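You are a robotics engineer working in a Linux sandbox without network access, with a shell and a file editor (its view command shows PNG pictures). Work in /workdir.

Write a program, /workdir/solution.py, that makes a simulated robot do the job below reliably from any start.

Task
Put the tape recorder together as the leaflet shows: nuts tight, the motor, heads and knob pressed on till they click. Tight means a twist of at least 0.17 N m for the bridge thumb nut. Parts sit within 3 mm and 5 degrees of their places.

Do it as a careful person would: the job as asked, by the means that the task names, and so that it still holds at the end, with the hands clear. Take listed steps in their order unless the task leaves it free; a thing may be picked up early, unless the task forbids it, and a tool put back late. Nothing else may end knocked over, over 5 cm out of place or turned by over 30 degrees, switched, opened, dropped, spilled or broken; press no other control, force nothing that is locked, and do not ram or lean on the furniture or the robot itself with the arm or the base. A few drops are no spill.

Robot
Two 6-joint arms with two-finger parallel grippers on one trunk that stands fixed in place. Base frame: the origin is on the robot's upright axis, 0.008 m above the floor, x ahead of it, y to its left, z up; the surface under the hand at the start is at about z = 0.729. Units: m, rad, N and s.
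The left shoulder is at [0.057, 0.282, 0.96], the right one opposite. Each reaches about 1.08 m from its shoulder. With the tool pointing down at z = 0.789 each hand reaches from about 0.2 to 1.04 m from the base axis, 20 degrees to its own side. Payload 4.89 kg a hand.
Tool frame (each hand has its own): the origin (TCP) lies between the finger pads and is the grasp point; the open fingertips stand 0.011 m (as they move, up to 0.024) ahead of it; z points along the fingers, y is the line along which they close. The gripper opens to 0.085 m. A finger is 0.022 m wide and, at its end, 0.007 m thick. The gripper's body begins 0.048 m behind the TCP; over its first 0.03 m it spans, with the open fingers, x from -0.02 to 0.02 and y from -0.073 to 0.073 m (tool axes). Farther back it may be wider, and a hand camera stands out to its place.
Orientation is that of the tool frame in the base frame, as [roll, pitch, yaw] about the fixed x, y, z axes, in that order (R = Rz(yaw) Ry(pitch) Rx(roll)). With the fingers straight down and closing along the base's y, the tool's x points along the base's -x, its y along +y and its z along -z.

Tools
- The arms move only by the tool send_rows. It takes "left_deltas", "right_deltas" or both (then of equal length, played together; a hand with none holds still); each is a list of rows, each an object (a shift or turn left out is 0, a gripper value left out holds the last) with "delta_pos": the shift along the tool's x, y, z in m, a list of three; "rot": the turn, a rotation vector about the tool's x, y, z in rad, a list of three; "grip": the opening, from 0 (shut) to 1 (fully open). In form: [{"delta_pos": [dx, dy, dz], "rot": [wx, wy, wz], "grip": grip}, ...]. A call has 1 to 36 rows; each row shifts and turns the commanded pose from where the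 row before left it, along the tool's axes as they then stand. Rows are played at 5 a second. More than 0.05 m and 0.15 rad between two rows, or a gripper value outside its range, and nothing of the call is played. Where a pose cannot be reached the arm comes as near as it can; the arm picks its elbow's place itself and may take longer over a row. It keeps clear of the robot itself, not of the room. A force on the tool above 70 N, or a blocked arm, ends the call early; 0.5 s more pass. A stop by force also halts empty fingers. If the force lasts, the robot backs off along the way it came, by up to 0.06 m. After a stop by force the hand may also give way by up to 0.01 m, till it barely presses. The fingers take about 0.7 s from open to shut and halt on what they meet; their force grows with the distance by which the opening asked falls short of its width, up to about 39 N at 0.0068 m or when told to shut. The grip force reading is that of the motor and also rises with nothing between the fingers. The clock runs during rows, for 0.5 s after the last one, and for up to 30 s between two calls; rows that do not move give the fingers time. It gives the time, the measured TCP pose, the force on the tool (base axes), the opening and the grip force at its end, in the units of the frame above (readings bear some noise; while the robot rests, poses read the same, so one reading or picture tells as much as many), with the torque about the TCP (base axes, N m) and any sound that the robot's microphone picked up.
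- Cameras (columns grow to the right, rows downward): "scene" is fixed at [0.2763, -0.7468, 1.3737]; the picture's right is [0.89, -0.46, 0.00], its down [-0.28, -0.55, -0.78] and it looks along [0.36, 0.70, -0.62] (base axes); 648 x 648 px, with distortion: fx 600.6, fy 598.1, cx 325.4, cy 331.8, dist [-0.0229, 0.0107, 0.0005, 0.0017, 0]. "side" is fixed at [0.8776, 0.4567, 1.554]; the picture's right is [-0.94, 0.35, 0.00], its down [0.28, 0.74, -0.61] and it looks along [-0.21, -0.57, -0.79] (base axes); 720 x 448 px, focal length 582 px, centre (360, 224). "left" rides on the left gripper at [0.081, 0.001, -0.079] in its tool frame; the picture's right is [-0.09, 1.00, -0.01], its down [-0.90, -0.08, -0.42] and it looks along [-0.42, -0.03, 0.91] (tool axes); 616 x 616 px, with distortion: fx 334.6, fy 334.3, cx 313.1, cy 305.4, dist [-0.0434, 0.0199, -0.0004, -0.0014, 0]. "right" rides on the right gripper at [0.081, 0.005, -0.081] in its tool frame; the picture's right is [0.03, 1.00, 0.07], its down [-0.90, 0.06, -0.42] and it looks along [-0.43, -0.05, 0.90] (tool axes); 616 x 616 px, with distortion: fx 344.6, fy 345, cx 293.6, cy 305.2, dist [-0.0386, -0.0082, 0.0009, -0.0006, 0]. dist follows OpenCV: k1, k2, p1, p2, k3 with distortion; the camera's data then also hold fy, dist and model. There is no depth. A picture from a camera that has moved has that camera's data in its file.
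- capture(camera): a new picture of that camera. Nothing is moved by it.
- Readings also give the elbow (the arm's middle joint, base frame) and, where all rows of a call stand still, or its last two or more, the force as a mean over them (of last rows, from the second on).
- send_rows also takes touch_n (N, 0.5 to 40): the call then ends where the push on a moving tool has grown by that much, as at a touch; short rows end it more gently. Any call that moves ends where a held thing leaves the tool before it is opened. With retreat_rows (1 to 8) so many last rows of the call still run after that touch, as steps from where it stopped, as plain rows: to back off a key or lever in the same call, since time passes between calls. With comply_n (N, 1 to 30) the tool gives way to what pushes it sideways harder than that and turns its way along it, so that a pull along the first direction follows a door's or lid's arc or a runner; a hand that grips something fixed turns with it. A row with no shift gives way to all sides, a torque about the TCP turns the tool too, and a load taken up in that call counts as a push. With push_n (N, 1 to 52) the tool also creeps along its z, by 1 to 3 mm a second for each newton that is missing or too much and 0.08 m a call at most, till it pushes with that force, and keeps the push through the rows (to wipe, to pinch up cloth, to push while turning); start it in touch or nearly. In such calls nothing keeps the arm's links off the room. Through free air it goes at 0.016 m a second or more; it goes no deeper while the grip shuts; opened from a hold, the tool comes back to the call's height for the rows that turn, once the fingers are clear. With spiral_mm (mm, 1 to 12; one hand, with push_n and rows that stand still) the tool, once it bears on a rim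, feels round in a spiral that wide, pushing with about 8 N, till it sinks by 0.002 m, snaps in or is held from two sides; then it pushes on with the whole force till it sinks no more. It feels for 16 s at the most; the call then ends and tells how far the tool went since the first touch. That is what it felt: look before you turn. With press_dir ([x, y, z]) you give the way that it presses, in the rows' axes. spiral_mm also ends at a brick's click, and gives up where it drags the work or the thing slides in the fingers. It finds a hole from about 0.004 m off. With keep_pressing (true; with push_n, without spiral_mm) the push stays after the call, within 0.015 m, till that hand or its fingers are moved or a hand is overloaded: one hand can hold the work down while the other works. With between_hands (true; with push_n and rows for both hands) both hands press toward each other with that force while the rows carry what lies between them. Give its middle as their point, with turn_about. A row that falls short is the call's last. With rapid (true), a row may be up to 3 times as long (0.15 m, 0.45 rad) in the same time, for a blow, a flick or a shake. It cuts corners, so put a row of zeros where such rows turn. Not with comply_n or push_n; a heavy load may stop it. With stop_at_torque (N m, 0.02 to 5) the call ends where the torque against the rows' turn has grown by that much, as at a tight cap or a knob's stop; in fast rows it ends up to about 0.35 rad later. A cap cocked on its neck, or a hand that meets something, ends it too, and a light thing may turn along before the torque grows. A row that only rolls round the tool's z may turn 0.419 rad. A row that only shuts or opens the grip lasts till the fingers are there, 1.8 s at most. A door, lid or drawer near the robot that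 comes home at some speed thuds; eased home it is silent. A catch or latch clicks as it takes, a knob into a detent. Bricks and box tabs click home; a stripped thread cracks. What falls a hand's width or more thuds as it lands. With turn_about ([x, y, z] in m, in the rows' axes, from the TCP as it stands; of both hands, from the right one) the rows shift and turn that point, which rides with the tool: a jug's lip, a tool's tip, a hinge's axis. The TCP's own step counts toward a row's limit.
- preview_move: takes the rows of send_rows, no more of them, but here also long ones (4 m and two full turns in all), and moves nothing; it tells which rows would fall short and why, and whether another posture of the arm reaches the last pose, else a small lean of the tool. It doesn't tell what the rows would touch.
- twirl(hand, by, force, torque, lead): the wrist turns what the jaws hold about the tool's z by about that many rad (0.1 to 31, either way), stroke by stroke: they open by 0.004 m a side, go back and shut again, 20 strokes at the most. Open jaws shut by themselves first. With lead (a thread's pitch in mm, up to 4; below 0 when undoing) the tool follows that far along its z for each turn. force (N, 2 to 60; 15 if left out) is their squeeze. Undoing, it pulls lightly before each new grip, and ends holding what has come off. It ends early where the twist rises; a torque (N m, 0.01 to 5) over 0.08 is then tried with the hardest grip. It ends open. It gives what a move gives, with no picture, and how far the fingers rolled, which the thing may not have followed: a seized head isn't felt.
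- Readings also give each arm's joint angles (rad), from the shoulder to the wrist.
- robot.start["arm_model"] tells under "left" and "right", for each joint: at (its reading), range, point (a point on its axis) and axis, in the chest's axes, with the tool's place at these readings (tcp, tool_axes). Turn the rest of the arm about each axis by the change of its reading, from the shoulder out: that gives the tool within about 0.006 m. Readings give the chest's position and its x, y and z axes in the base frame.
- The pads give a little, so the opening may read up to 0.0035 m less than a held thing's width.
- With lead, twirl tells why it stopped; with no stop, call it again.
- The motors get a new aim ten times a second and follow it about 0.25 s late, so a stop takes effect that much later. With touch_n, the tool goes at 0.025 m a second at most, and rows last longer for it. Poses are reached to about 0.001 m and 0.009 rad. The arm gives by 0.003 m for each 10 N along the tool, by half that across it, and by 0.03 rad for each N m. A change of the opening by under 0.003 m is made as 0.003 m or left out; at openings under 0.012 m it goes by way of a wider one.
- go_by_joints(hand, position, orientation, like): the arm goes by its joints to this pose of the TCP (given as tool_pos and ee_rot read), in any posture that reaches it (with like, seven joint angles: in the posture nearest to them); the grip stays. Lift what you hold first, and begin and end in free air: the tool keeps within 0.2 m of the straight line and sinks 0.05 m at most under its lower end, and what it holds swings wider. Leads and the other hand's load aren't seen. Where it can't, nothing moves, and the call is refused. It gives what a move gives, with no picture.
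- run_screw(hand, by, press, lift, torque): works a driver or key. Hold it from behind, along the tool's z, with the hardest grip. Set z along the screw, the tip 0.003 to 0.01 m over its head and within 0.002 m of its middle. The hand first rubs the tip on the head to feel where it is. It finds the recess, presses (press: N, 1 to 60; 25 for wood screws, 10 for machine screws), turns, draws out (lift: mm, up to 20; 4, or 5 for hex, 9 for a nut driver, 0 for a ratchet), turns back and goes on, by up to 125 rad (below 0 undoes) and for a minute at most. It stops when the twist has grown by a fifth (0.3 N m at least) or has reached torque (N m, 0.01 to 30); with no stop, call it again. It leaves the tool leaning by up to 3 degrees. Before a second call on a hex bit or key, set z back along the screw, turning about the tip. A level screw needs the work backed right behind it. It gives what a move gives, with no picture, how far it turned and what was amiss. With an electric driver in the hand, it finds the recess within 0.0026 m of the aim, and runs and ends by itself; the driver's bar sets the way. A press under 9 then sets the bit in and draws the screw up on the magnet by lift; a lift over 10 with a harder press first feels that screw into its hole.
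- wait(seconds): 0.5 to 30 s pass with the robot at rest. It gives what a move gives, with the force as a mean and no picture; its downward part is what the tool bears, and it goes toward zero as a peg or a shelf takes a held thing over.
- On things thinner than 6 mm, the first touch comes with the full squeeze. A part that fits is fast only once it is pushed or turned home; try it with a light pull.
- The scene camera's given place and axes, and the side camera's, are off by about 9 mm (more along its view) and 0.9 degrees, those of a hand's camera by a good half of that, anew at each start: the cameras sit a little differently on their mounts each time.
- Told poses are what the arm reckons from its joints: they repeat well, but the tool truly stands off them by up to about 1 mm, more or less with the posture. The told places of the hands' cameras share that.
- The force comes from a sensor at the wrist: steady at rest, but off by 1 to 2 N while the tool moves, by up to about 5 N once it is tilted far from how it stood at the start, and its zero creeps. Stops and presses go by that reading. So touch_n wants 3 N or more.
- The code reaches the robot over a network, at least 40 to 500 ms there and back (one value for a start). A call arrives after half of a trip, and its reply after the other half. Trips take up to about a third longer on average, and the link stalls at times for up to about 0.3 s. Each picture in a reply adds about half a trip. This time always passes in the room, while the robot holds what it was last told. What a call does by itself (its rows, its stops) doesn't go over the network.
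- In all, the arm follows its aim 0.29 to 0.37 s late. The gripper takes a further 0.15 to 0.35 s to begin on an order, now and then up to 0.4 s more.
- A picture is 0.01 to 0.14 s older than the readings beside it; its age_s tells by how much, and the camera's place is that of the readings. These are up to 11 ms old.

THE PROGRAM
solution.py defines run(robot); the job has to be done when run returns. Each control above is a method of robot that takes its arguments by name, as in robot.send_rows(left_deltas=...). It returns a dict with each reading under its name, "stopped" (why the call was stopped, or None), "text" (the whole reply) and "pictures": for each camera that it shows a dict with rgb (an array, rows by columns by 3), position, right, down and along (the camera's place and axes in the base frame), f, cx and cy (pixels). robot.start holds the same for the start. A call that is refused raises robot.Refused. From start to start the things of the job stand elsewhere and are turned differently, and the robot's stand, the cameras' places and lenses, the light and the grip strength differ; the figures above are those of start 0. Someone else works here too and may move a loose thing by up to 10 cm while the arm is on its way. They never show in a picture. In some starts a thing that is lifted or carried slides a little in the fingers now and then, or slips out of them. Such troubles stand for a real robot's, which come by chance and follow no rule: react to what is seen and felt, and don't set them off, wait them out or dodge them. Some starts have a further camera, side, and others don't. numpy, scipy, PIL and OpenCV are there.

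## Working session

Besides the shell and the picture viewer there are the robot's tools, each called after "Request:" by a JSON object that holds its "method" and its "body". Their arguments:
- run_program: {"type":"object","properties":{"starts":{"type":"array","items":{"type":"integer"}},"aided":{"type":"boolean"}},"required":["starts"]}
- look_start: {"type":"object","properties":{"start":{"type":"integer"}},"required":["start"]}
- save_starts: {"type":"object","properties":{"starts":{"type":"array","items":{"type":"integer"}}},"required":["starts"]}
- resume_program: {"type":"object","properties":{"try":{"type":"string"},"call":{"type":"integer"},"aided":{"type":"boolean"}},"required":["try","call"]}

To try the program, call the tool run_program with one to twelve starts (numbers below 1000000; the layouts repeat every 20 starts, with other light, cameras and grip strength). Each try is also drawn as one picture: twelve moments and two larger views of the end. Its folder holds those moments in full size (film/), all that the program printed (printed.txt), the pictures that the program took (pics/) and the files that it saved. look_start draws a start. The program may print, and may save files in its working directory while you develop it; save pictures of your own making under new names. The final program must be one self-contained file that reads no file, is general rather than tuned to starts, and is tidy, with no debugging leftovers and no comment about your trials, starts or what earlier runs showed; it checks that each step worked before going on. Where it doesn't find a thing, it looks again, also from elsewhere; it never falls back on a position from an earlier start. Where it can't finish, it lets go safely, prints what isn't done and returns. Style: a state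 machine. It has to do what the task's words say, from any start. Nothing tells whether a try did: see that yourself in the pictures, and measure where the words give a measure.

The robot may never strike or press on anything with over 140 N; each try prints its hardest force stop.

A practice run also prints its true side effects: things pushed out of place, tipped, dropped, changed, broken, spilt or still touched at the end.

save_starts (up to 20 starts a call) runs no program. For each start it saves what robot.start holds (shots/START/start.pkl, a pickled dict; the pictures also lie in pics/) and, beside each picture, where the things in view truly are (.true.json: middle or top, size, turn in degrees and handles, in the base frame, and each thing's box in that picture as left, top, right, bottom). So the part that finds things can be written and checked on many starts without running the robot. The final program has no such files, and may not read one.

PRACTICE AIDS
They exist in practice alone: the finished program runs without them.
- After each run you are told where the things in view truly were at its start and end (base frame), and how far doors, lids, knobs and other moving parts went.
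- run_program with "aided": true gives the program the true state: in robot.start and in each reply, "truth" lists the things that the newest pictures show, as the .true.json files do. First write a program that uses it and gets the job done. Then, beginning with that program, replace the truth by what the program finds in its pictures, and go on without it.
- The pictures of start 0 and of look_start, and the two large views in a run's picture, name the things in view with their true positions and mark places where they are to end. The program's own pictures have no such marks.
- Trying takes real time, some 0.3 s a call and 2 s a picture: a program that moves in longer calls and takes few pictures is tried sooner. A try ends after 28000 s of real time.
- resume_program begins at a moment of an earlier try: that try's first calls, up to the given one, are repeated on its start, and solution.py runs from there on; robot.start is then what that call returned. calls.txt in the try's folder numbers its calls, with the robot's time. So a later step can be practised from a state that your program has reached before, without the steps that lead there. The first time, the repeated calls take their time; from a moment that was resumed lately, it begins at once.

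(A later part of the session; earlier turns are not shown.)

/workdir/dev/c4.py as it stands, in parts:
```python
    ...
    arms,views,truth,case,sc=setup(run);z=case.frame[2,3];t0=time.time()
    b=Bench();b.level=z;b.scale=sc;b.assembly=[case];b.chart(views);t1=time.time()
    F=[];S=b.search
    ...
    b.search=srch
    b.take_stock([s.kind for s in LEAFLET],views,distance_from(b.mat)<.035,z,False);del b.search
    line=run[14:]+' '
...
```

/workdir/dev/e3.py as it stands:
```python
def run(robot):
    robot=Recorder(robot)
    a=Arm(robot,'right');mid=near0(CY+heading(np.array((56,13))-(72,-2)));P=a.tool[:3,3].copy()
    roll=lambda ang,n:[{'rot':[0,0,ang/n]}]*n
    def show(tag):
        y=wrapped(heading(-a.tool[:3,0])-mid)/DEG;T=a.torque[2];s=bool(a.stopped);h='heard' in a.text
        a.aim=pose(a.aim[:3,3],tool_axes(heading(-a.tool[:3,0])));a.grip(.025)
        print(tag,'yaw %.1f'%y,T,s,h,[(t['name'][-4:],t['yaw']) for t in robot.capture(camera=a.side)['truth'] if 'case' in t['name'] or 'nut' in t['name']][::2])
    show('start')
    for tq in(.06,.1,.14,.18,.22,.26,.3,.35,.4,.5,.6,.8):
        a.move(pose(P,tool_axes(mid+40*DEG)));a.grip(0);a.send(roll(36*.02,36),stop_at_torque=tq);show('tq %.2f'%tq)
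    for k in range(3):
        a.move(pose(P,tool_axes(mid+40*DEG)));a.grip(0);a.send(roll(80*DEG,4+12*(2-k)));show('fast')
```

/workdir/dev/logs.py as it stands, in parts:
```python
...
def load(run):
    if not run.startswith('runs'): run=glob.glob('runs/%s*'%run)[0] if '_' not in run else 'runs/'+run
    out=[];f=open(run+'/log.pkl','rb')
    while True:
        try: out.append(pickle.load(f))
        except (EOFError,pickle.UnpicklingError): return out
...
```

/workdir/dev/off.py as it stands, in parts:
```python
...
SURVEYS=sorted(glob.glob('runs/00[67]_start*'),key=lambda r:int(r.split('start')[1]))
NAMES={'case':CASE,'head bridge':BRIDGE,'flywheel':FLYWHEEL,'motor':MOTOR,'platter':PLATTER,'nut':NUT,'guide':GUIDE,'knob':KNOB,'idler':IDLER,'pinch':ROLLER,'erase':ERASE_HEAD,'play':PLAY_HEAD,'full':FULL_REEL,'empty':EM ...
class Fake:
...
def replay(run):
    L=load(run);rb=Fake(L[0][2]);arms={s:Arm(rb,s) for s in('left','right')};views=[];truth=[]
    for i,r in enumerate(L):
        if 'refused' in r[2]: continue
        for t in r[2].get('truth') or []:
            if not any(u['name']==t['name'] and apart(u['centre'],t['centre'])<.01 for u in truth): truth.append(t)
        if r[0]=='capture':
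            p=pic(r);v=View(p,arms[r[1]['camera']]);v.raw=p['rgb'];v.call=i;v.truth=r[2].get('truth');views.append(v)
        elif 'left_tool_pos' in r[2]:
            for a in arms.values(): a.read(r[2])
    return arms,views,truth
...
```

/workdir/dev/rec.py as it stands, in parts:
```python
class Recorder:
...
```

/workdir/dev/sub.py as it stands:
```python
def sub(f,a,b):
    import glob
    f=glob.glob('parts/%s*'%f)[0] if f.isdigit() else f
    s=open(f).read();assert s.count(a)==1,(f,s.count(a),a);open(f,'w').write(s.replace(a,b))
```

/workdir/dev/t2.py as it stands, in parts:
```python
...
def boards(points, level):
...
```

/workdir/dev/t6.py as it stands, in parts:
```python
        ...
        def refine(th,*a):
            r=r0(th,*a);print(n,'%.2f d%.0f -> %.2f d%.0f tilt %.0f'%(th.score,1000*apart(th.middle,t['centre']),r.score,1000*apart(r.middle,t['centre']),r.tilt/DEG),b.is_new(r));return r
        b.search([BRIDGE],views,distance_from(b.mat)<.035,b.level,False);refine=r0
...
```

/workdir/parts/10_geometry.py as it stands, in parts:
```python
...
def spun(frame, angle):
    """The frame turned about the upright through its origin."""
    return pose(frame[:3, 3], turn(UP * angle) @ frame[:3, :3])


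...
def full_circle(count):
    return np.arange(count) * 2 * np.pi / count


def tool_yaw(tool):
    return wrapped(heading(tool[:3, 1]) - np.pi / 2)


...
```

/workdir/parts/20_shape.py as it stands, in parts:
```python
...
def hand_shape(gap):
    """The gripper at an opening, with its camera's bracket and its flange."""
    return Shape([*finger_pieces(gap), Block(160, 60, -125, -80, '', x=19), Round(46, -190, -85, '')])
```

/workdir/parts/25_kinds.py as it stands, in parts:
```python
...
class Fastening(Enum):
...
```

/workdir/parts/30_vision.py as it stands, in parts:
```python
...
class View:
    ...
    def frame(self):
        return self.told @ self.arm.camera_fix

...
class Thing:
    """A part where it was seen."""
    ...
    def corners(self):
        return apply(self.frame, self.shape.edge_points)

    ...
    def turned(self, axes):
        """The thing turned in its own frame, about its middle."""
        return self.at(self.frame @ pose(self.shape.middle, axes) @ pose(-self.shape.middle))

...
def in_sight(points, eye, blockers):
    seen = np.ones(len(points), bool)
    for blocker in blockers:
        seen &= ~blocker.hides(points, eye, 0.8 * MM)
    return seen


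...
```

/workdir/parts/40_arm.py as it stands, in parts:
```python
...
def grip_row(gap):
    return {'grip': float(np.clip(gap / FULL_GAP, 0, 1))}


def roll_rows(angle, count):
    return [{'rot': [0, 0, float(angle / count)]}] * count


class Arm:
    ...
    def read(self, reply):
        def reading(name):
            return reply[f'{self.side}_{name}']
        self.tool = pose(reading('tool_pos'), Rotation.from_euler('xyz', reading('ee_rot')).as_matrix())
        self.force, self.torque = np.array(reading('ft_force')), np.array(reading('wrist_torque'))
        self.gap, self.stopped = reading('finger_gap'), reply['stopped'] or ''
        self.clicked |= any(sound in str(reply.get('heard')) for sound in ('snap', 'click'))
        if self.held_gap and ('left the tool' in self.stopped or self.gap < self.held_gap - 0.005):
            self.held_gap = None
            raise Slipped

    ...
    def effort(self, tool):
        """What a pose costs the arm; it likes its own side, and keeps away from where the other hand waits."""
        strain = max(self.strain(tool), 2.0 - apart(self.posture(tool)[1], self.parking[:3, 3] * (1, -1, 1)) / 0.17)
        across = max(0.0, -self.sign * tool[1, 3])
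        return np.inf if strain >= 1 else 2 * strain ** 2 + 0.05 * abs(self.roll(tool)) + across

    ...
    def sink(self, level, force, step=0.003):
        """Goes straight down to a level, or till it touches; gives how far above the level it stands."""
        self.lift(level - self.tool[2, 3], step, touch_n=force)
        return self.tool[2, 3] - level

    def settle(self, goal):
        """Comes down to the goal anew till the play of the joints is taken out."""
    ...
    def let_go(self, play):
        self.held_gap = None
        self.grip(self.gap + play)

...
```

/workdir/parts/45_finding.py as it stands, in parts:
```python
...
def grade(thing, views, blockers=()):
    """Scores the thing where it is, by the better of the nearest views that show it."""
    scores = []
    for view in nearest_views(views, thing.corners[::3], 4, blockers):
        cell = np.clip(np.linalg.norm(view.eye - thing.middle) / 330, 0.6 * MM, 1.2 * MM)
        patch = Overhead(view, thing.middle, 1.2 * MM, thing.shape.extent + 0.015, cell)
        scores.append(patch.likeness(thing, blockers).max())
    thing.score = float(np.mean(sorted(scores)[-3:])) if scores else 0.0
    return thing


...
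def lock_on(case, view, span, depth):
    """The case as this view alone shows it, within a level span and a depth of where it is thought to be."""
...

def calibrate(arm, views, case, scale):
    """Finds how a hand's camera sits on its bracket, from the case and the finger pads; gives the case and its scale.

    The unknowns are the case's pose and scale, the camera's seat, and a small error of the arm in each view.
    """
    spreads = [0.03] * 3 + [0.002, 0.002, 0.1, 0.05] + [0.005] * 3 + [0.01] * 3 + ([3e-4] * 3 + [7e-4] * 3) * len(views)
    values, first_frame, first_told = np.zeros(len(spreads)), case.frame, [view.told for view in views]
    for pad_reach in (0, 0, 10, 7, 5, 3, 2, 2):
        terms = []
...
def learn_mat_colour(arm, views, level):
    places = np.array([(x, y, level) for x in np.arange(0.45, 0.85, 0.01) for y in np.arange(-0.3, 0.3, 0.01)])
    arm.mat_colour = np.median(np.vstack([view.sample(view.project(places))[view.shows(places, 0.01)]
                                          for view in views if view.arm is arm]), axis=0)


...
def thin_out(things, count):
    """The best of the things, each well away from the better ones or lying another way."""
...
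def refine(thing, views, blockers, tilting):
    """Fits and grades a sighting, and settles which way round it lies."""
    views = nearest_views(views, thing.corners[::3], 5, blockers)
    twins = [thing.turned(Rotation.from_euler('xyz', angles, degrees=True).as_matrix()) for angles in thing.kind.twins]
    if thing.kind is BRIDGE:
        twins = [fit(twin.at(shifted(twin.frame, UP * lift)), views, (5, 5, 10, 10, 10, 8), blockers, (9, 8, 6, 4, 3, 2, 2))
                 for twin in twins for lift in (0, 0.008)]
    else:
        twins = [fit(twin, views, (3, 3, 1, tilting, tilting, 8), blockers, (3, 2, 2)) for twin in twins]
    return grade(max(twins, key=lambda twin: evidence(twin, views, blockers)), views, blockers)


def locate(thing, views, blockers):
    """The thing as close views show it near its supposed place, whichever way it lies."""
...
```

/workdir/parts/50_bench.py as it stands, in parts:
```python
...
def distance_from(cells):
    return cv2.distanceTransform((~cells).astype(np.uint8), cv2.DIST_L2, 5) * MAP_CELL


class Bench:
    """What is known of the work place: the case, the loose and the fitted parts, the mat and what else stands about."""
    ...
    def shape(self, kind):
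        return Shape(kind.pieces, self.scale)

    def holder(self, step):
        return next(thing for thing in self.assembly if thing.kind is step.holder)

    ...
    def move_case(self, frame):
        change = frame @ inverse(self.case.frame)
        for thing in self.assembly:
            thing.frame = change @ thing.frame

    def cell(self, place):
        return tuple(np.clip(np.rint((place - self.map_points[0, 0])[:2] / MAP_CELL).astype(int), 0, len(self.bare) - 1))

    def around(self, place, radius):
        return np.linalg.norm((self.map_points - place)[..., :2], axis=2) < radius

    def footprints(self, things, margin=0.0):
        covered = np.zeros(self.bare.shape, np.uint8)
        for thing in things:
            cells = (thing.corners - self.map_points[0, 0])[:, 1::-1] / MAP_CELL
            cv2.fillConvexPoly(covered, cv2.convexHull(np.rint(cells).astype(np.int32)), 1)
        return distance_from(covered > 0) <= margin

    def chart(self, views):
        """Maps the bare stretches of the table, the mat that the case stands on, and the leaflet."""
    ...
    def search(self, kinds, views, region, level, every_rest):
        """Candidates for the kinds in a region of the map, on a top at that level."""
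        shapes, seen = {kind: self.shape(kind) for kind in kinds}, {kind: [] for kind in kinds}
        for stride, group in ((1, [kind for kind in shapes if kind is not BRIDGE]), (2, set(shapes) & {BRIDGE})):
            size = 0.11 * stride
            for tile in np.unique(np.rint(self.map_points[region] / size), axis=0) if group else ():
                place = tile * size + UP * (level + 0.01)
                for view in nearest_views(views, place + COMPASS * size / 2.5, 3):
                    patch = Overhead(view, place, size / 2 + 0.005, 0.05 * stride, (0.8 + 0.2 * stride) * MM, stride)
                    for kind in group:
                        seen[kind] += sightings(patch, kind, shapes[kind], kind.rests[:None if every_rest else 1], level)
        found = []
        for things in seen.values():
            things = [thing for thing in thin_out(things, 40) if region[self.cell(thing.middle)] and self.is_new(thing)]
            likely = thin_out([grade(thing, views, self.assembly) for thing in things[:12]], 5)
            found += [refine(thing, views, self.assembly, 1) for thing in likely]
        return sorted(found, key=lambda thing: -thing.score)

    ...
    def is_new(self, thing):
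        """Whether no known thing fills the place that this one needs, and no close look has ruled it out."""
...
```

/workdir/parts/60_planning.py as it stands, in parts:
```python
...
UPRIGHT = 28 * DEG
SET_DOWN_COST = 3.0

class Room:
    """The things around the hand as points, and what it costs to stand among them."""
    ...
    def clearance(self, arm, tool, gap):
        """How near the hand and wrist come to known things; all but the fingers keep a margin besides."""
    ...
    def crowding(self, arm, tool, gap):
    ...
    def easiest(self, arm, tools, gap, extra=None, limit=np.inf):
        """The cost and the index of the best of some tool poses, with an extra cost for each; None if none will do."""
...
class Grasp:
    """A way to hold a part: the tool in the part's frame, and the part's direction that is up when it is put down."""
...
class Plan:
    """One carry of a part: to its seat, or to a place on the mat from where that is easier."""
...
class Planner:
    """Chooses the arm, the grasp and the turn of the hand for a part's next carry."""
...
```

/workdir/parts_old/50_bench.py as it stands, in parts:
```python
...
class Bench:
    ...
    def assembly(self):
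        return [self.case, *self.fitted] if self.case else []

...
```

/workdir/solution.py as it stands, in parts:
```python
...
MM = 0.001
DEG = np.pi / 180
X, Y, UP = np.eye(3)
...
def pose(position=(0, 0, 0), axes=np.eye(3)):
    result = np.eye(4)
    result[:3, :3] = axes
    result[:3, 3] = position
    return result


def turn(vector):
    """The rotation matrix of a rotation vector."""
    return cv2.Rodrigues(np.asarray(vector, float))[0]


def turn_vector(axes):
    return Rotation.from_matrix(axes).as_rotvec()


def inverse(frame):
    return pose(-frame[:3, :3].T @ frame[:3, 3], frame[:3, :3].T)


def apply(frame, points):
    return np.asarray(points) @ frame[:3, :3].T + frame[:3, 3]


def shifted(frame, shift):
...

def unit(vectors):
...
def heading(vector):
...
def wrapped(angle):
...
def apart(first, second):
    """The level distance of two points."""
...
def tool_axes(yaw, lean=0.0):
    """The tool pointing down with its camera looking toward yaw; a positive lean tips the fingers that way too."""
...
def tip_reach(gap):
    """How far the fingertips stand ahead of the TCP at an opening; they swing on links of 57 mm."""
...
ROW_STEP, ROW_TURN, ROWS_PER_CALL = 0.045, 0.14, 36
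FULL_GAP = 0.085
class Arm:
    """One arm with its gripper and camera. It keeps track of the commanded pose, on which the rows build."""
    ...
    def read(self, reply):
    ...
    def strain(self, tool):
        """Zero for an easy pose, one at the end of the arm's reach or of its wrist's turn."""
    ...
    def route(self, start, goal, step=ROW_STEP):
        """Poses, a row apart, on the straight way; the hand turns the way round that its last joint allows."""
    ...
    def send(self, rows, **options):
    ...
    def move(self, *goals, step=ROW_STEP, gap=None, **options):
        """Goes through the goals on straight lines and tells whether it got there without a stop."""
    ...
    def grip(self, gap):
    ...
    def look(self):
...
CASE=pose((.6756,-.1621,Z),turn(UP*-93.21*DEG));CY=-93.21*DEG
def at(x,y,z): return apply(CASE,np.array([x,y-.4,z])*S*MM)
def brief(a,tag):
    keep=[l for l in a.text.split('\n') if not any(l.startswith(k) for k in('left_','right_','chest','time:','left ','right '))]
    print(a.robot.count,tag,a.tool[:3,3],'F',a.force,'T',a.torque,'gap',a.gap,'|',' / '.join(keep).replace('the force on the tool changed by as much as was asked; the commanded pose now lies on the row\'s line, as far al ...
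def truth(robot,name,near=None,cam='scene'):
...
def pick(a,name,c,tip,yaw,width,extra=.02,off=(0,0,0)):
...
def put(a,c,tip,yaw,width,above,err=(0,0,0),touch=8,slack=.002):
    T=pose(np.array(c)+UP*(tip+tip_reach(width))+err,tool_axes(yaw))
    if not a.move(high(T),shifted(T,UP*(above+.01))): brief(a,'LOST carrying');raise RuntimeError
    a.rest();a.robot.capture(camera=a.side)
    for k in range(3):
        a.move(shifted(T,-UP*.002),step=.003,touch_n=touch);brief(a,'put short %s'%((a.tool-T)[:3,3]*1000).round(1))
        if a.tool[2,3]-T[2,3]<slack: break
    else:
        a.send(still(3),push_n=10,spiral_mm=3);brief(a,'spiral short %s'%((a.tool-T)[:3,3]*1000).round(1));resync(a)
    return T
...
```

```bash
cd /workdir && python - <<'E'
exec(open('dev/sub.py').read())
sub('45','''    thing.score = float(np.mean(sorted(scores)[-3:])) if scores else 0.0
''','''    thing.score = float(sum(sorted(scores)[-3:]) / np.clip(len(scores), 2 if len(views) > 3 else 1, 3))
''')
sub('45','''        twins = [fit(twin.at(shifted(twin.frame, UP * lift)), views, (5, 5, 10, 10, 10, 8), blockers, (9, 8, 6, 4, 3, 2, 2))
                 for twin in twins for lift in (0, 0.008)]
''','''        twins = [twin.at(shifted(twin.frame, UP * lift)).turned(turn(X * tilt * DEG))
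                 for twin in twins for lift, tilt in ((0, 0), (0.008, 0), (0.006, 16), (0.006, -16))]
        twins = [fit(twin, views, (5, 5, 10, 10, 10, 8), blockers, (9, 8, 6, 4, 3, 2, 2)) for twin in twins]
''')
sub('50','''        for things in seen.values():
            things = [thing for thing in thin_out(things, 40) if region[self.cell(thing.middle)] and self.is_new(thing)]
            likely = thin_out([grade(thing, views, self.assembly) for thing in things[:12]], 5)
            found += [refine(thing, views, self.assembly, 1) for thing in likely]
''','''        for kind, things in seen.items():
            things = [thing for thing in thin_out(things, 40) if region[self.cell(thing.middle)] and self.is_new(thing)]
            if kind is not BRIDGE:
                things = [grade(thing, views, self.assembly) for thing in things[:12]]
            found += [refine(thing, views, self.assembly, 1) for thing in thin_out(things, 4) if thing.score > 0.1]
''')
E
cat > parts/70_job.py <<'E'


# ----------------------------------------------------------------------------------------------------------- the job

TRAVEL_HEIGHT = 0.095  # above the table; it clears the case's spindles
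TRIES_PER_STEP = 12
STROKE = 80 * DEG
SNUG, TIGHT, FIRM = 0.1, 0.22, 0.3  # twists in N m


class State(Enum):
    FIND_CASE = auto()
    CALIBRATE = auto()
    TAKE_STOCK = auto()
    CHOOSE = auto()
    HUNT = auto()
    INSPECT = auto()
    GRASP = auto()
    SET_DOWN = auto()
    AIM = auto()
    INSERT = auto()
    PRESS = auto()
    TIGHTEN = auto()
    CHECK = auto()
    RECOVER = auto()
    LEAVE = auto()
    END = auto()


def viewpoint(place, yaw, lean, distance):
    """The tool pose from which its camera looks at a place from that far."""
    axes = tool_axes(yaw, lean)
    return pose(place - axes @ (np.array([0.081, 0, -0.079]) + distance * np.array([-0.42, 0, 0.91])), axes)


class Job:
    """The state machine. Each state is the method of its name, and returns the next state."""

    def __init__(self, robot):
        self.robot, self.bench = robot, Bench()
        self.arms = [Arm(robot, side) for side in ('left', 'right')]
        self.arm = self.arms[1]
        self.steps, self.tries = list(LEAFLET), Counter()
        self.views, self.shunned = [], []
        self.part = self.plan = self.put = None
        self.fastened = False

    def run(self):
        state = State.FIND_CASE
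        while state is not State.END:
            state = self.advance(state)

    def advance(self, state):
        self.tries[state] += 1
        if self.tries[state] > TRIES_PER_STEP:
            return State.END if state is State.LEAVE else State.LEAVE
        try:
            return getattr(self, state.name.lower())()
        except Slipped:
            self.part.frame = self.arm.tool @ inverse(self.plan.grasp.tool)
            return State.CHECK if apart(self.part.middle, self.seat[:3, 3]) < 0.02 else State.HUNT
        except (Blocked, self.robot.Refused):
            return State.LEAVE if state is State.LEAVE else State.RECOVER

    @property
    def step(self):
        return self.steps[0]

    @property
    def seat(self):
        """The pose in which the part of this step is to end; the heads turn their marks to the front."""
        return spun(self.bench.seat(self.step), np.pi if self.step.kind in (ERASE_HEAD, PLAY_HEAD) else 0)

    # ------------------------------------------------------------------------------------------- moving and looking

    def use(self, arm):
        if arm is not self.arm:
            self.go(self.arm.parking)
            self.arm = arm

    def raised(self, tool):
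        """The tool pose lifted till the hand and what it holds clear everything on the mat."""
        points = hand_shape(0.0).edge_points
        if self.arm.held_gap:
            points = np.vstack([points, apply(inverse(self.plan.grasp.tool), self.part.shape.edge_points)])
        return shifted(tool, UP * max(0.0, self.bench.level + TRAVEL_HEIGHT - apply(tool, points)[:, 2].min()))

    def go(self, goal, gap=None):
        """Goes up, across and down to the goal; it stays nearer to the robot where the leaflet is in the way."""
        arm, room = self.arm, Room(self.bench, self.part)
        start, end = self.raised(arm.tool), self.raised(goal)
        ways = [[start, end]] + [[start, shifted(start, shift), shifted(end, shift), end]
                                 for shift in np.outer((0.04, 0.08, 0.14), (-0.6, 0, 1))]
        clear = (way for way in ways if all(room.clearance(arm, tool, max(arm.gap, gap or 0)) > 0
                                            for tool in arm.route(*way[len(way) // 2 - 1:][:2], step=0.03)))
        for tool in next(clear, ways[-1]):
            if np.abs(tool - arm.tool).max() > 0.002 or tool is end:
                if not arm.move(tool, step=0.02 if tool is start else ROW_STEP, gap=gap if tool is end else None):
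                    raise Blocked
        if end[2, 3] > goal[2, 3] + 0.001 and not arm.move(goal, step=0.005, touch_n=7):
            raise Blocked

    def look_from(self, tool):
        while self.arm.strain(tool) > 0.8 and apart(tool[:3, 3], self.arm.base) > 0.5:
            tool = shifted(tool, unit((self.arm.base - tool[:3, 3]) * (1, 1, 0)) * 0.01)
        self.go(tool, FULL_GAP)
        return self.arm.look()

    def look_around(self, middle):
        """Pictures of the side of the mat that belongs to the arm in use."""
        shifts = np.array([(-0.17, 0.09, 0.19), (-0.17, 0.29, 0.19), (0, 0.29, 0.24), (0.1, 0.25, 0.32)])
        return [self.look_from(pose(middle + shift * (1, self.arm.sign, 1), tool_axes(0))) for shift in shifts]

    def look_at(self, thing, distance, count=2):
        """Pictures of a thing from different sides."""
        room, views, others = Room(self.bench), [], [other for other in self.bench.assembly if other is not thing]
        stands = list(itertools.product(full_circle(24), (20 * DEG, 0, 35 * DEG, -20 * DEG)))
        tools = [self.raised(viewpoint(thing.middle, yaw, lean, distance)) for yaw, lean in stands]
        hidden = [1 - in_sight(thing.corners[::8] + UP * 0.003, apply(tool, (0.081, 0, -0.079)), others).mean()
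                  for tool in tools]
        yaws, leans = np.transpose(stands)
        costs = 4 * np.array(hidden) + 1.5 * np.abs(leans - 20 * DEG)
        for _ in range(count):
            index = room.easiest(self.arm, tools, FULL_GAP, costs)[1]
            if index is not None:
                views.append(self.look_from(tools[index]))
                costs += 2 * np.maximum(np.cos(yaws - yaws[index]) + 0.3, 0)
        return views

    def nearest_arm(self, place):
        return min(self.arms, key=lambda arm: apart(arm.base, place) + 0.1 * (arm is not self.arm))

    def track_case(self, views, blockers=()):
        """Follows the case, which may have shifted, and tells whether the views show it."""
        bench = self.bench
        blockers = [*bench.assembly[1:], *blockers]

        def fitted(frame):
            case = fit(bench.case.at(frame), views, (3, 3, 0.5, 0.1, 0.1, 2), blockers, (9, 6, 4, 3, 2, 2))
            return grade(case, views, blockers)

        case = fitted(bench.case.frame)
        if case.score < 0.2:
            moved = find_case(views, bench.case.frame[:3, 3], 0.13, [bench.scale])[0]
            case = max(case, fitted(moved.frame), key=lambda each: each.score) if moved.score else case
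        if case.score > 0.15:
            bench.move_case(case.frame)
        return case.score > 0.15

    def push(self, forces):
        """Pushes down harder and harder till it clicks, then eases off."""
        arm = self.arm
        for force in forces:
            arm.send([STILL] * 4, push_n=force, press_dir=(-arm.tool[2, :3]).tolist())
            if arm.clicked or arm.stopped:
                break
        arm.lift(max(arm.force[2], 0) * 0.5 * MM)

    # --------------------------------------------------------------------------------------------------- the states

    def find_case(self):
        turn_number = self.tries[State.FIND_CASE] - 1
        place = WORK_MIDDLE + (-0.1, 0.15, 0.34) + (0.07 * COMPASS[5 * turn_number % 16] if turn_number else 0)
        self.views = []
        for arm in self.arms:
            self.use(arm)
            self.views.append(self.look_from(pose(place * (1, arm.sign, 1), tool_axes(0))))
            learn_mat_colour(arm, self.views, self.bench.level)
        case, scale = find_case(self.views, WORK_MIDDLE, 0.33, np.arange(0.89, 1.12, 0.037))
        if case.score < 0.1:
            return State.FIND_CASE
        self.bench.scale, self.bench.assembly = scale, [case]
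        return State.CALIBRATE

    def calibrate(self):
        bench, case, scales = self.bench, self.bench.case, []
        for arm in self.arms[::-1]:
            self.use(arm)
            middle, yaw = case.frame[:3, 3], heading(case.middle - arm.base)
            views = [view for view in self.views if view.arm is arm]
            for axes, distance in ((tool_axes(yaw - 70 * DEG), 0.12), (tool_axes(yaw + 70 * DEG), 0.12),
                                   (tool_axes(yaw, 25 * DEG), 0.15)):
                views.append(self.look_from(pose(middle + UP * 0.03 - axes @ (-0.02, 0, distance), axes)))
            views += self.look_around(middle)
            case = max((grade(lock_on(case.at(spun(case.frame, angle)), views[3], 0.025, 0.03), views[3:4])
                        for angle in (0, np.pi)), key=lambda each: each.score)
            case, scale = calibrate(arm, views[:5], Thing(CASE, bench.shape(CASE), case.frame), bench.scale)
            learn_mat_colour(arm, views, case.frame[2, 3])
            if grade(case, views).score < 0.2:
                arm.camera_fix = np.eye(4)
                return State.FIND_CASE
            scales.append(scale)
            self.views += views[1:]
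        bench.level, bench.scale = case.frame[2, 3], np.mean(scales)
        bench.assembly = [Thing(CASE, bench.shape(CASE), case.frame)]
        return State.TAKE_STOCK

    def take_stock(self):
        """Maps the bench and finds the loose parts; when it comes to this again, it looks from other places."""
        bench, turn_number = self.bench, self.tries[State.TAKE_STOCK]
        again = bench.mat.any()
        if turn_number > 4:
            return State.LEAVE
        if again:
            self.views = []
            for arm in sorted(self.arms, key=lambda arm: arm is not self.arm):
                self.use(arm)
                self.views += self.look_at(bench.case, 0.28, 3)
                self.views += self.look_around(bench.case.frame[:3, 3] + 0.04 * COMPASS[5 * turn_number % 16])
            self.track_case(self.views[:3])
        bench.loose = []
        bench.chart(self.views)
        mat = distance_from(bench.mat) < 0.035 * turn_number
        bench.take_stock([step.kind for step in self.steps], self.views, mat, bench.level, False)
        if again:
            self.seek(mat)
        return State.CHOOSE

    def seek(self, region):
        """Looks for missing parts of this step's kind, lying any way, on the table and on the case."""
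        bench, kind = self.bench, self.step.kind
        on_case = bench.footprints([bench.case])
        for cells, level in ((region & ~on_case, 0), (region & on_case, DECK)):
            missing = [step.kind for step in self.steps].count(kind) - [thing.kind for thing in bench.loose].count(kind)
            bench.take_stock([kind] * missing, self.views, cells, bench.level + level * bench.scale * MM, True)

    def choose(self):
        """Takes the next step of the leaflet, and the nearest part for it."""
        if not self.steps:
            return State.LEAVE
        parts = [thing for thing in self.bench.loose if thing.kind is self.step.kind]
        self.part = min(parts, key=lambda part: apart(part.middle, self.seat[:3, 3]), default=None)
        return State.INSPECT if self.part else State.TAKE_STOCK

    def hunt(self):
        """Looks around the place where the part was last known."""
        bench, lost = self.bench, self.part
        bench.loose.remove(lost)
        self.part = None
        lost.frame[2, 3] = bench.level
        self.views = self.look_at(lost, 0.28, 3)
        self.track_case(self.views)
        self.seek(bench.around(lost.middle, 0.15) & (distance_from(bench.mat) < 0.1))
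        return State.CHOOSE

    def inspect(self):
        """Looks closely at the part, and plans its next carry."""
        bench, part = self.bench, self.part
        self.use(self.nearest_arm(part.middle))
        self.views = self.look_at(part, 0.15 + part.shape.extent, 3 if len(part.kind.twins) > 2 else 2)
        seen = locate(part, self.views, bench.assembly)
        if seen.score < LEAST_SCORE:
            bench.decoys.append(part.at(part.frame.copy()))
            return State.HUNT
        part.frame = seen.frame
        self.plan = Planner(bench, self.arms, part, self.seat).plan(self.arm, self.shunned)
        return State.GRASP if self.plan.arm else State.INSPECT

    def grasp(self):
        part, plan, arm, blockers = self.part, self.plan, self.plan.arm, self.bench.assembly
        self.use(arm)
        self.shunned.append(plan.pick)
        self.put = inverse(self.seat) @ plan.put @ inverse(plan.grasp.tool)
        part.frame = plan.pick @ inverse(plan.grasp.tool)
        fingertips = apply(plan.pick, hand_shape(plan.grasp.width).edge_points)[:, 2].min()
        self.go(shifted(plan.pick, UP * (part.corners[:, 2].max() + 0.012 - fingertips)), plan.grasp.width + PICK_PLAY)
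        views = [arm.look()]
        seen = fit(part.at(part.frame), views, (2, 2, 0.1, 0.3, 0.3, 2), blockers, (5, 4, 3, 2), margin=2 * MM)
        if grade(seen, views, blockers).score < 0.7 * LEAST_SCORE:
            return State.INSPECT
        part.frame, pick = seen.frame, seen.frame @ plan.grasp.tool
        if not arm.move(pick, step=0.005, touch_n=6) and arm.tool[2, 3] > pick[2, 3] + 0.001:
            raise Blocked
        arm.grip(plan.grasp.width - SQUEEZE)
        if not -0.004 < arm.gap - plan.grasp.width < 0.002:
            arm.let_go(PICK_PLAY)
            return State.INSPECT
        self.shunned.pop()
        arm.held_gap = arm.gap
        return State.AIM if plan.to_seat else State.SET_DOWN

    def set_down(self):
        arm, plan = self.arm, self.plan
        self.go(shifted(plan.put, UP * 0.008))
        arm.sink(plan.put[2, 3] - 0.003, 3, step=0.002)
        self.part.frame = arm.tool @ inverse(plan.grasp.tool)
        arm.let_go(PICK_PLAY)
        return State.INSPECT

    def aim(self):
        """Looks at the seat from two sides, and at how the part sits in the fingers."""
        arm, bench, part, grasp = self.arm, self.bench, self.part, self.plan.grasp

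        def hover():
            return shifted(self.seat @ self.put @ grasp.tool, UP * (self.step.entry * bench.scale * MM + 0.008))

        spins = np.array([90, -90, 60, -60, 0]) * DEG
        tools = [spun(self.raised(hover()), spin) for spin in spins]
        index = Room(bench, part).easiest(arm, tools, arm.gap, 2 * np.cos(spins))[1]
        views = []
        for first in (True, False):
            self.go(tools[-1 if index is None else index] if first else hover())
            views.append(arm.look())
            part.frame = arm.tool @ inverse(grasp.tool)
            loads = [part.at(view.tool @ inverse(grasp.tool)) for view in views]
            before = self.seat
            if not self.track_case(views, loads):
                raise Blocked
            if apart(before[:3, 3], self.seat[:3, 3]) > 0.01:
                return State.AIM
        if self.step.holder is BRIDGE:
            bridge = bench.holder(self.step)
            fit(bridge, views, (1, 1, 0.5, 0.3, 0.3, 1), [*loads, *bench.assembly[bench.assembly.index(bridge) + 1:]])
        fit(part, views[1:], (1.5, 0.3, 0.4, 1, 3, 1), (), (6, 4, 3, 2, 2), arm.tool[:3, :3], 0.7 * MM)
        grasp.tool = inverse(part.frame) @ arm.tool
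        return State.INSERT

    def insert(self):
        arm, step, size = self.arm, self.step, self.bench.scale * MM
        home = self.seat @ self.put @ self.plan.grasp.tool
        arm.clicked = self.fastened = False
        arm.settle(shifted(home, UP * (step.entry * size + 0.003)))
        slack = 0.002 if step.fastening is Fastening.NONE else 7.5 * size
        if not any(arm.sink(home[2, 3] - 0.002, 8) < slack + 0.002 for _ in range(3)):
            arm.send([STILL] * 3, push_n=10, spiral_mm=3, press_dir=(-arm.tool[2, :3]).tolist())
            arm.sink(home[2, 3] - 0.002, 8)
        if step.fastening is Fastening.CLICK and not arm.clicked and arm.tool[2, 3] < home[2, 3] + slack:
            self.push((15, 22, 30))
        self.part.frame = arm.tool @ inverse(self.plan.grasp.tool)
        arm.let_go(PUT_PLAY)
        self.fastened = step.fastening is Fastening.NONE or arm.clicked
        return State.CHECK

    def press(self):
        """Presses the part home with the shut fingertips."""
        arm, top = self.arm, apply(self.part.frame, UP * self.part.shape.height)
        stands = list(itertools.product(full_circle(24), (0, 15 * DEG, -15 * DEG)))
        tools = [pose(top, tool_axes(yaw, lean)) @ pose((-0.006 * np.sign(lean), 0, -tip_reach(0))) for yaw, lean in stands]
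        tool = tools[Room(self.bench, self.part).easiest(arm, tools, 0.0, [4 * abs(lean) for _, lean in stands])[1] or 0]
        self.go(shifted(tool, UP * 0.008), 0.0)
        arm.sink(tool[2, 3] - 0.004, 4)
        self.push((15, 25, 35, 50))
        self.fastened = arm.clicked or self.tries[State.PRESS] > 1
        return State.CHECK

    def tighten(self):
        """Runs the nut down in strokes that keep the fingers off the pin beside it, then twists it tight."""
        arm, width = self.arm, 2 * self.part.shape.radius
        place = apply(self.seat, UP * (7.5 * self.bench.scale * MM + tip_reach(width)))
        room, tools = Room(self.bench, self.part), [pose(place, tool_axes(yaw)) for yaw in full_circle(36)]
        costs = {each: [sum(min(each.effort(spun(tool, angle)) + room.crowding(each, spun(tool, angle), width + 0.005), 99)
                            for angle in np.linspace(-0.6, 0.6, 5) * STROKE) for tool in tools] for each in self.arms}
        arm = min(self.arms, key=lambda each: min(costs[each]) + 2 * (each is not arm))
        self.use(arm)
        start = spun(tools[np.argmin(costs[arm])], STROKE / 2)

        def twist(torque):
            arm.grip(width + 0.006)
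            arm.move(start)
            arm.grip(0)
            arm.send(roll_rows(0.72, ROWS_PER_CALL), stop_at_torque=torque)
            return 'torque' in arm.stopped

        self.go(start, width + 0.006)
        for _ in range(45):
            back = wrapped(tool_yaw(arm.tool) - tool_yaw(start))
            arm.send([grip_row(width + 0.006), *roll_rows(back, 4), STILL, grip_row(width - 0.002), *roll_rows(STROKE, 4)],
                     stop_at_torque=SNUG)
            self.fastened = bool(arm.stopped) and twist(TIGHT)
            if self.fastened:
                twist(FIRM)
                twist(FIRM)
                break
        arm.grip(width + 0.006)
        return State.CHECK

    def check(self):
        """Looks whether the part is on its pin, and how far down."""
        bench, part, step = self.bench, self.part, self.step
        self.views = self.look_at(part.at(self.seat), 0.13 + part.shape.extent)
        self.track_case(self.views, [part.at(self.seat)])
        lifts = np.arange(0, step.entry + 2, 1.5) * bench.scale * MM
        seen = max((grade(part.at(shifted(self.seat, UP * lift)), self.views, bench.assembly) for lift in lifts),
                   key=lambda each: each.score)
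        grade(fit(seen, self.views, (0.7, 0.7, 1.5, 2, 2, 3), bench.assembly), self.views, bench.assembly)
        if seen.score < 0.5 * LEAST_SCORE:
            return State.HUNT
        part.frame = seen.frame
        short = np.linalg.norm(seen.middle - part.at(self.seat).middle)
        if step.fastening is not Fastening.NONE and not self.fastened and short < 0.009:
            return State.PRESS if step.fastening is Fastening.CLICK else State.TIGHTEN
        if short > 0.0022 or seen.tilt > 4 * DEG:
            return State.INSPECT
        bench.loose.remove(part)
        bench.assembly.append(part)
        self.steps.pop(0)
        self.part, self.shunned, self.tries, self.fastened = None, [], Counter(), False
        return State.CHOOSE

    def recover(self):
        """Backs off from what the hand met; a held part is set down to be taken anew."""
        arm = self.arm
        arm.lift(0.02)
        if not self.bench.mat.any():
            return State.FIND_CASE
        if arm.held_gap:
            self.bench.bare &= ~self.bench.around(arm.tool[:3, 3], 0.02)
            self.plan.put = Planner(self.bench, self.arms, self.part, self.seat).set_down(arm, self.plan.grasp)[1]
            self.plan.put = self.plan.pick if self.plan.put is None else self.plan.put
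            return State.SET_DOWN
        return State.INSPECT if self.part else State.CHOOSE

    def leave(self):
        if self.steps and self.tries[State.LEAVE] == 1:
            print('Not fitted:', ', '.join(step.kind.name for step in self.steps))
        if self.arm.held_gap:
            self.plan.put = self.plan.pick
            self.set_down()
        self.go(self.arm.parking, FULL_GAP)
        return State.END


def run(robot):
    Job(robot).run()
E
cat > dev/tail.py <<'E'


import pickle, sys, time, traceback
np.set_printoptions(precision=1, suppress=True, linewidth=250)
_NAMES={'case':CASE,'head bridge':BRIDGE,'flywheel':FLYWHEEL,'motor':MOTOR,'platter':PLATTER,'nut':NUT,'guide':GUIDE,'knob':KNOB,'idler':IDLER,'pinch':ROLLER,'erase':ERASE_HEAD,'play':PLAY_HEAD,'full':FULL_REEL,'empty':EMPTY_REEL}
_KINDS={k.name:k for k in _NAMES.values()}
def snapshot(j,state):
    b=j.bench;T=lambda L:[(t.kind.name,t.frame.copy()) for t in L];p=j.plan
    return dict(state=state.name,level=b.level,scale=b.scale,bare=np.packbits(b.bare),mat=np.packbits(b.mat),boards=b.boards.astype(np.float32),assembly=T(b.assembly),loose=T(b.loose),decoys=T(b.decoys),
        arms=[(a.camera_fix,a.mat_colour,a.held_gap,a.clicked) for a in j.arms],arm=j.arms.index(j.arm),steps=[LEAFLET.index(s) for s in j.steps],part=b.loose.index(j.part) if j.part in b.loose else None,
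        plan=p and p.arm and (p.cost,j.arms.index(p.arm),vars(p.grasp).copy(),p.pick,p.put,p.to_seat),extra={k:v for k,v in vars(j).items() if k not in('robot','bench','arms','arm','steps','tries','views','part','plan')})
def restore(j,s):
    b=j.bench;b.level,b.scale,b.boards=s['level'],s['scale'],s['boards'].astype(float);U=lambda x:np.unpackbits(x)[:b.bare.size].reshape(b.bare.shape)>0;b.bare,b.mat=U(s['bare']),U(s['mat'])
    for k in('assembly','loose','decoys'): setattr(b,k,[Thing(_KINDS[n],b.shape(_KINDS[n]),f.copy()) for n,f in s[k]])
    for a,v in zip(j.arms,s['arms']): a.camera_fix,a.mat_colour,a.held_gap,a.clicked=v
    j.arm=j.arms[s['arm']];j.steps=[LEAFLET[i] for i in s['steps']];j.part=None if s['part'] is None else b.loose[s['part']];vars(j).update(s['extra'])
    if s['plan']: c,a,g,*r=s['plan'];j.plan=Plan(c,j.arms[a],Grasp(**g),*r)
    return State[s['state']]
NOTES=[]
def note(*a): NOTES.append(' '.join(str(x) for x in a))
def mm(v): return '('+' '.join('%.1f'%(1000*x) for x in v)+')'
def dg(R): return '<'+' '.join('%.1f'%x for x in turn_vector(R[:3,:3])/DEG)+'>'
def wrap(owner,name,before=None,after=None):
    get,put=(owner.get,owner.__setitem__) if isinstance(owner,dict) else (lambda n:getattr(owner,n),lambda n,f:setattr(owner,n,f))
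    f=get(name)
    def g(*a,**k):
        m=before(*a,**k) if before else None
        r=f(*a,**k)
        if after: after(r,m,*a,**k)
        return r
    put(name,g)
def instrument(G):
    caller=lambda:sys._getframe(3).f_code.co_name
    def fitted(r,m,t,views,*a,**k):
        c=caller()
        if c in('aim','grasp','check','feel_load'):
            R=(views[-1].tool if views and c!='check' else np.eye(4))[:3,:3];note('fit',t.kind.name[:4],mm(R.T@(t.middle-m.middle)),dg(R.T@t.frame[:3,:3]@m.frame[:3,:3].T@R))
    wrap(G,'fit',lambda t,*a,**k:t.at(t.frame.copy()),fitted)
    wrap(G,'grade',None,lambda r,m,*a,**k:caller() in('grasp','check','calibrate','aim') and note('s%.2f'%r.score))
    wrap(G,'locate',None,lambda r,m,t,*a:note('loc s%.2f'%r.score,mm(r.middle-t.middle),'tilt %.0f'%(r.tilt/DEG),'turn %.0f'%(np.linalg.norm(turn_vector(r.frame[:3,:3]@t.frame[:3,:3].T))/DEG)))
    wrap(Job,'track_case',lambda j,*a:j.bench.case.frame.copy(),lambda r,m,j,v,bl=():note('case',mm((j.bench.case.frame-m)[:3,3]),'%.1f'%(turn_vector(m[:3,:3].T@j.bench.case.frame[:3,:3])[2]/DEG),'s%.2f'%grade(j.bench.case.at(j.bench.case.frame),v,[*j.bench.assembly[1:],*bl]).score,'' if r else 'LOST'))
    wrap(Planner,'plan',lambda *a:time.process_time(),lambda p,m,s,*a:note('plan %.1f'%p.cost,*([p.arm.side,'seat' if p.to_seat else 'mat','g%.1f'%p.grasp.cost,'lean %.0f>%.0f'%(np.arccos(-p.pick[2,2])/DEG,np.arccos(min(1,-p.put[2,2]))/DEG)] if p.arm else []),'%.0fs'%(time.process_time()-m)))
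    wrap(Arm,'sink',None,lambda r,m,a,*x,**k:note('sink %.1f%s'%(r*1000,'T' if a.stopped else '')))
    wrap(Arm,'settle',lambda a,g:a.robot.count,lambda r,m,a,g:note('settle%d'%((a.robot.count-m)//2),mm((a.tool-g)[:3,3])))
    def sent(r,z,a,rows,**k):
        if 'push_n' in k: note('%s%d dz%.1f F%s%s'%('spiral' if 'spiral_mm' in k else 'push',k['push_n'],(a.tool[2,3]-z)*1000,a.force.round(0),' CLICK' if a.clicked else ''))
        if 'torque' in a.stopped or k.get('stop_at_torque',0)>.15: note('tq%.2f%s@%d'%(k['stop_at_torque'],'!' if a.stopped else '-',a.robot.count))
        if a.stopped and not any(w in a.stopped for w in('as was asked','torque grew','it sank')): note('STOP',a.stopped[:90])
    wrap(Arm,'send',lambda a,*x,**k:a.tool[2,3],sent)
    def heard(a,reply):
        if reply.get('heard'): note('HEARD',reply['heard'])
        for k,v in reply.items():
            if 'out of reach' in k or 'block' in k: note('REACH',k[:12],v)
        if 'left the tool' in (reply['stopped'] or ''): note('SLIP',np.round(reply[a.side+'_tool_pos'],3).tolist())
    wrap(Arm,'read',heard)
    wrap(Bench,'take_stock',lambda b,*a:len(b.loose),lambda r,n,b,w,*a:w and note('stock',len(w),*['%s %.2f%s'%(t.kind.name[:4],t.score,'' if len(w)>2 else mm(t.middle)+' t%.0f'%(t.tilt/DEG)) for t in b.loose[n:]]))
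def against_truth(j):
    truth=getattr(j.robot,'truth',None);p=j.part
    ts=[t for t in truth or [] if p and next((k for n,k in _NAMES.items() if n in t['name']),None) is p.kind]
    if ts:
        t=min(ts,key=lambda t:apart(t['centre'],p.middle));return ' TRUE %s t%d y%d'%(mm(np.array(t['centre'])-p.middle),t['tilt'],wrapped(t['yaw']*DEG-heading(p.frame[:3,0]))/DEG if not p.kind.is_round else 0)
    return ''
def run(robot):
    robot=Recorder(robot);instrument(Job.run.__globals__);j=Job(robot);state=State.FIND_CASE;out=open('trace.txt','w');snaps=open('snaps.pkl','wb');odd=[]
    if RESUME: state=restore(j,pickle.loads(RESUME))
    try:
        while state is not State.END:
            n=robot.count;pickle.dump((n,snapshot(j,state)),snaps);snaps.flush();name=j.steps[0].kind.name if j.steps else '-';robot.truth=None
            nxt=j.advance(state)
            print('%d t%.0f %s %s>%s:'%(n,robot.time,name,state.name,nxt.name),'; '.join(NOTES)+against_truth(j),file=out,flush=True)
            if nxt.name in('HUNT','RECOVER','PRESS') or nxt.name=='INSPECT' and state.name not in('CHOOSE','SET_DOWN') or nxt.name=='TAKE_STOCK' and state.name!='CALIBRATE': odd.append('%s:%s>%s%s'%(name,state.name,nxt.name,'(slip)' if 'SLIP' in ' '.join(NOTES) else ''))
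            NOTES.clear();state=nxt
            if len(LEAFLET)-len(j.steps)>=UNTIL and state is State.CHOOSE: state=State.LEAVE
    except Exception:
        print(NOTES,traceback.format_exc()[-700:],file=out,flush=True);print(traceback.format_exc()[-400:])
    print('left',len(j.steps),'t%.0f'%robot.time,' '.join(odd[:14]))
E
cat > build.py <<'E'
import sys,glob,pickle
a=dict(x.split('=') for x in sys.argv[1:] if '=' in x)
s=''.join(open(f).read() for f in sorted(glob.glob('parts/*.py')))
if 'final' not in sys.argv:
    snap=None
    if 'run' in a:
        f=open('runs/%s/snaps.pkl'%a['run'],'rb')
        try:
            while True:
                n,x=pickle.load(f)
                if n==int(a['call']): snap=x
        except EOFError: pass
        snap['state']=a.get('state',snap['state']);print(snap['state']);snap=pickle.dumps(snap)
    import zlib,base64
    s+=open('dev/rec.py').read()+'\nimport zlib,base64\nUNTIL=%s\nRESUME=%s\n'%(a.get('until',99),snap and 'zlib.decompress(base64.b64decode(%r))'%base64.b64encode(zlib.compress(snap)))+open('dev/tail.py').read()
open('solution.py','w').write(s);compile(s,'s','exec');print(s.count('\n'),'lines')
E
python build.py; python -m pyflakes solution.py 2>/dev/null | head; python dev/c4.py 0 & python dev/c4.py 1; wait
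```

```text
1809 lines
0 bri 51/24|t1:0|fly 63/11|mot 24/19|pla 56,62/|thu 68,68/|tap 50,54/13|kno 69/14|idl 63/|pin 61/|era 68/13|pla 56/40|ful 57/12|emp 58/19| 2+43s 3276
1 bri 47/19|t2:0|fly 68/13|mot 39/14|pla 65,59/11|thu 64,63/|tap 44,45/|kno 68/|idl 60/|pin 61/|era 67/|pla 53/30|ful 57/|emp 63/15| 2+46s 3276
2 bri 50/17|t1:0|fly 69/|mot 47/16|pla 63,63/|thu 61,70/|tap 40,48/|kno 63/17|idl 64/|pin 63/|era 62/|pla 52/45|ful 64/11|emp 62/15| 2+47s 6468
3 bri 51/15|t3:0|fly 47/10|mot 38/14|pla 66,70/|thu 69,59/|tap 52,46/|kno 73/10|idl 68/|pin 63/|era 71/12|pla 60F/37|ful 50/13|emp 64/11| 2+48s 6132
5 bri 41/13|t4:4|fly 66/|mot 25/13|pla 68,58/|thu 68,65/|tap 42,47/|kno 72/|idl 57/|pin 64/|era 64F/39|pla 58F/41|ful 69/|emp 68/17| 1+43s 5628
7 bri !!/21|fly 68/10|mot 34/13|pla 61,66/15|thu 62,65/|tap 43,46/|kno 65/16|idl 66/|pin 66/|era 59/|pla 63/31|ful 57/14|emp 70/16| 2+42s 5628
8 bri 53/19|t0:0|fly 71/|mot 31/15|pla 57,57/|thu 58,55/|tap 39,42/24|kno 65/10|idl 69/|pin 56/43|era 65/21|pla 47/28|ful 54/|emp 46/15| 1+42s 4704
9 bri 42/12|t4:4|fly 69/|mot 32/14|pla 59,55/|thu 67,62/|tap 45,45/|kno 64/8|idl 66/|pin 55/|era 57/|pla 62/34|ful 52/12|emp 64/16| 2+47s 7392
12 bri 50/15|t1:0|fly 67/|mot 36/19|pla 66,66/|thu 43,66/21|tap 46,44/|kno 67/|idl 72/|pin 52/|era 55F/12|pla 54/25|ful 70/9|emp 70/17| 2+47s 6552
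14 bri 35/14|t9:0|fly 68/|mot 41/14|pla 55,59/|thu 56,69/|tap 53,39/|kno 63/11|idl 68/|pin 50/|era 52/|pla 67/41|ful 61/13|emp 77/15| 2+43s 5544
18 bri !!/18|fly 53/|mot 21/14|pla 61,69/12|thu 52,58/|tap 40,39/15|kno 41/12|idl 53/|pin 51/14|era 49F/|pla 43/31|ful 53/11|emp 67/14| 2+43s 6300
16 bri 52/16|t5:6|fly 65/12|mot 29/16|pla 67,61/|thu 64,67/23|tap 53,27/10|kno 67/16|idl 63/|pin 54/|era 64/|pla 59/34|ful 39/13|emp 43/14| 2+47s 6132
```

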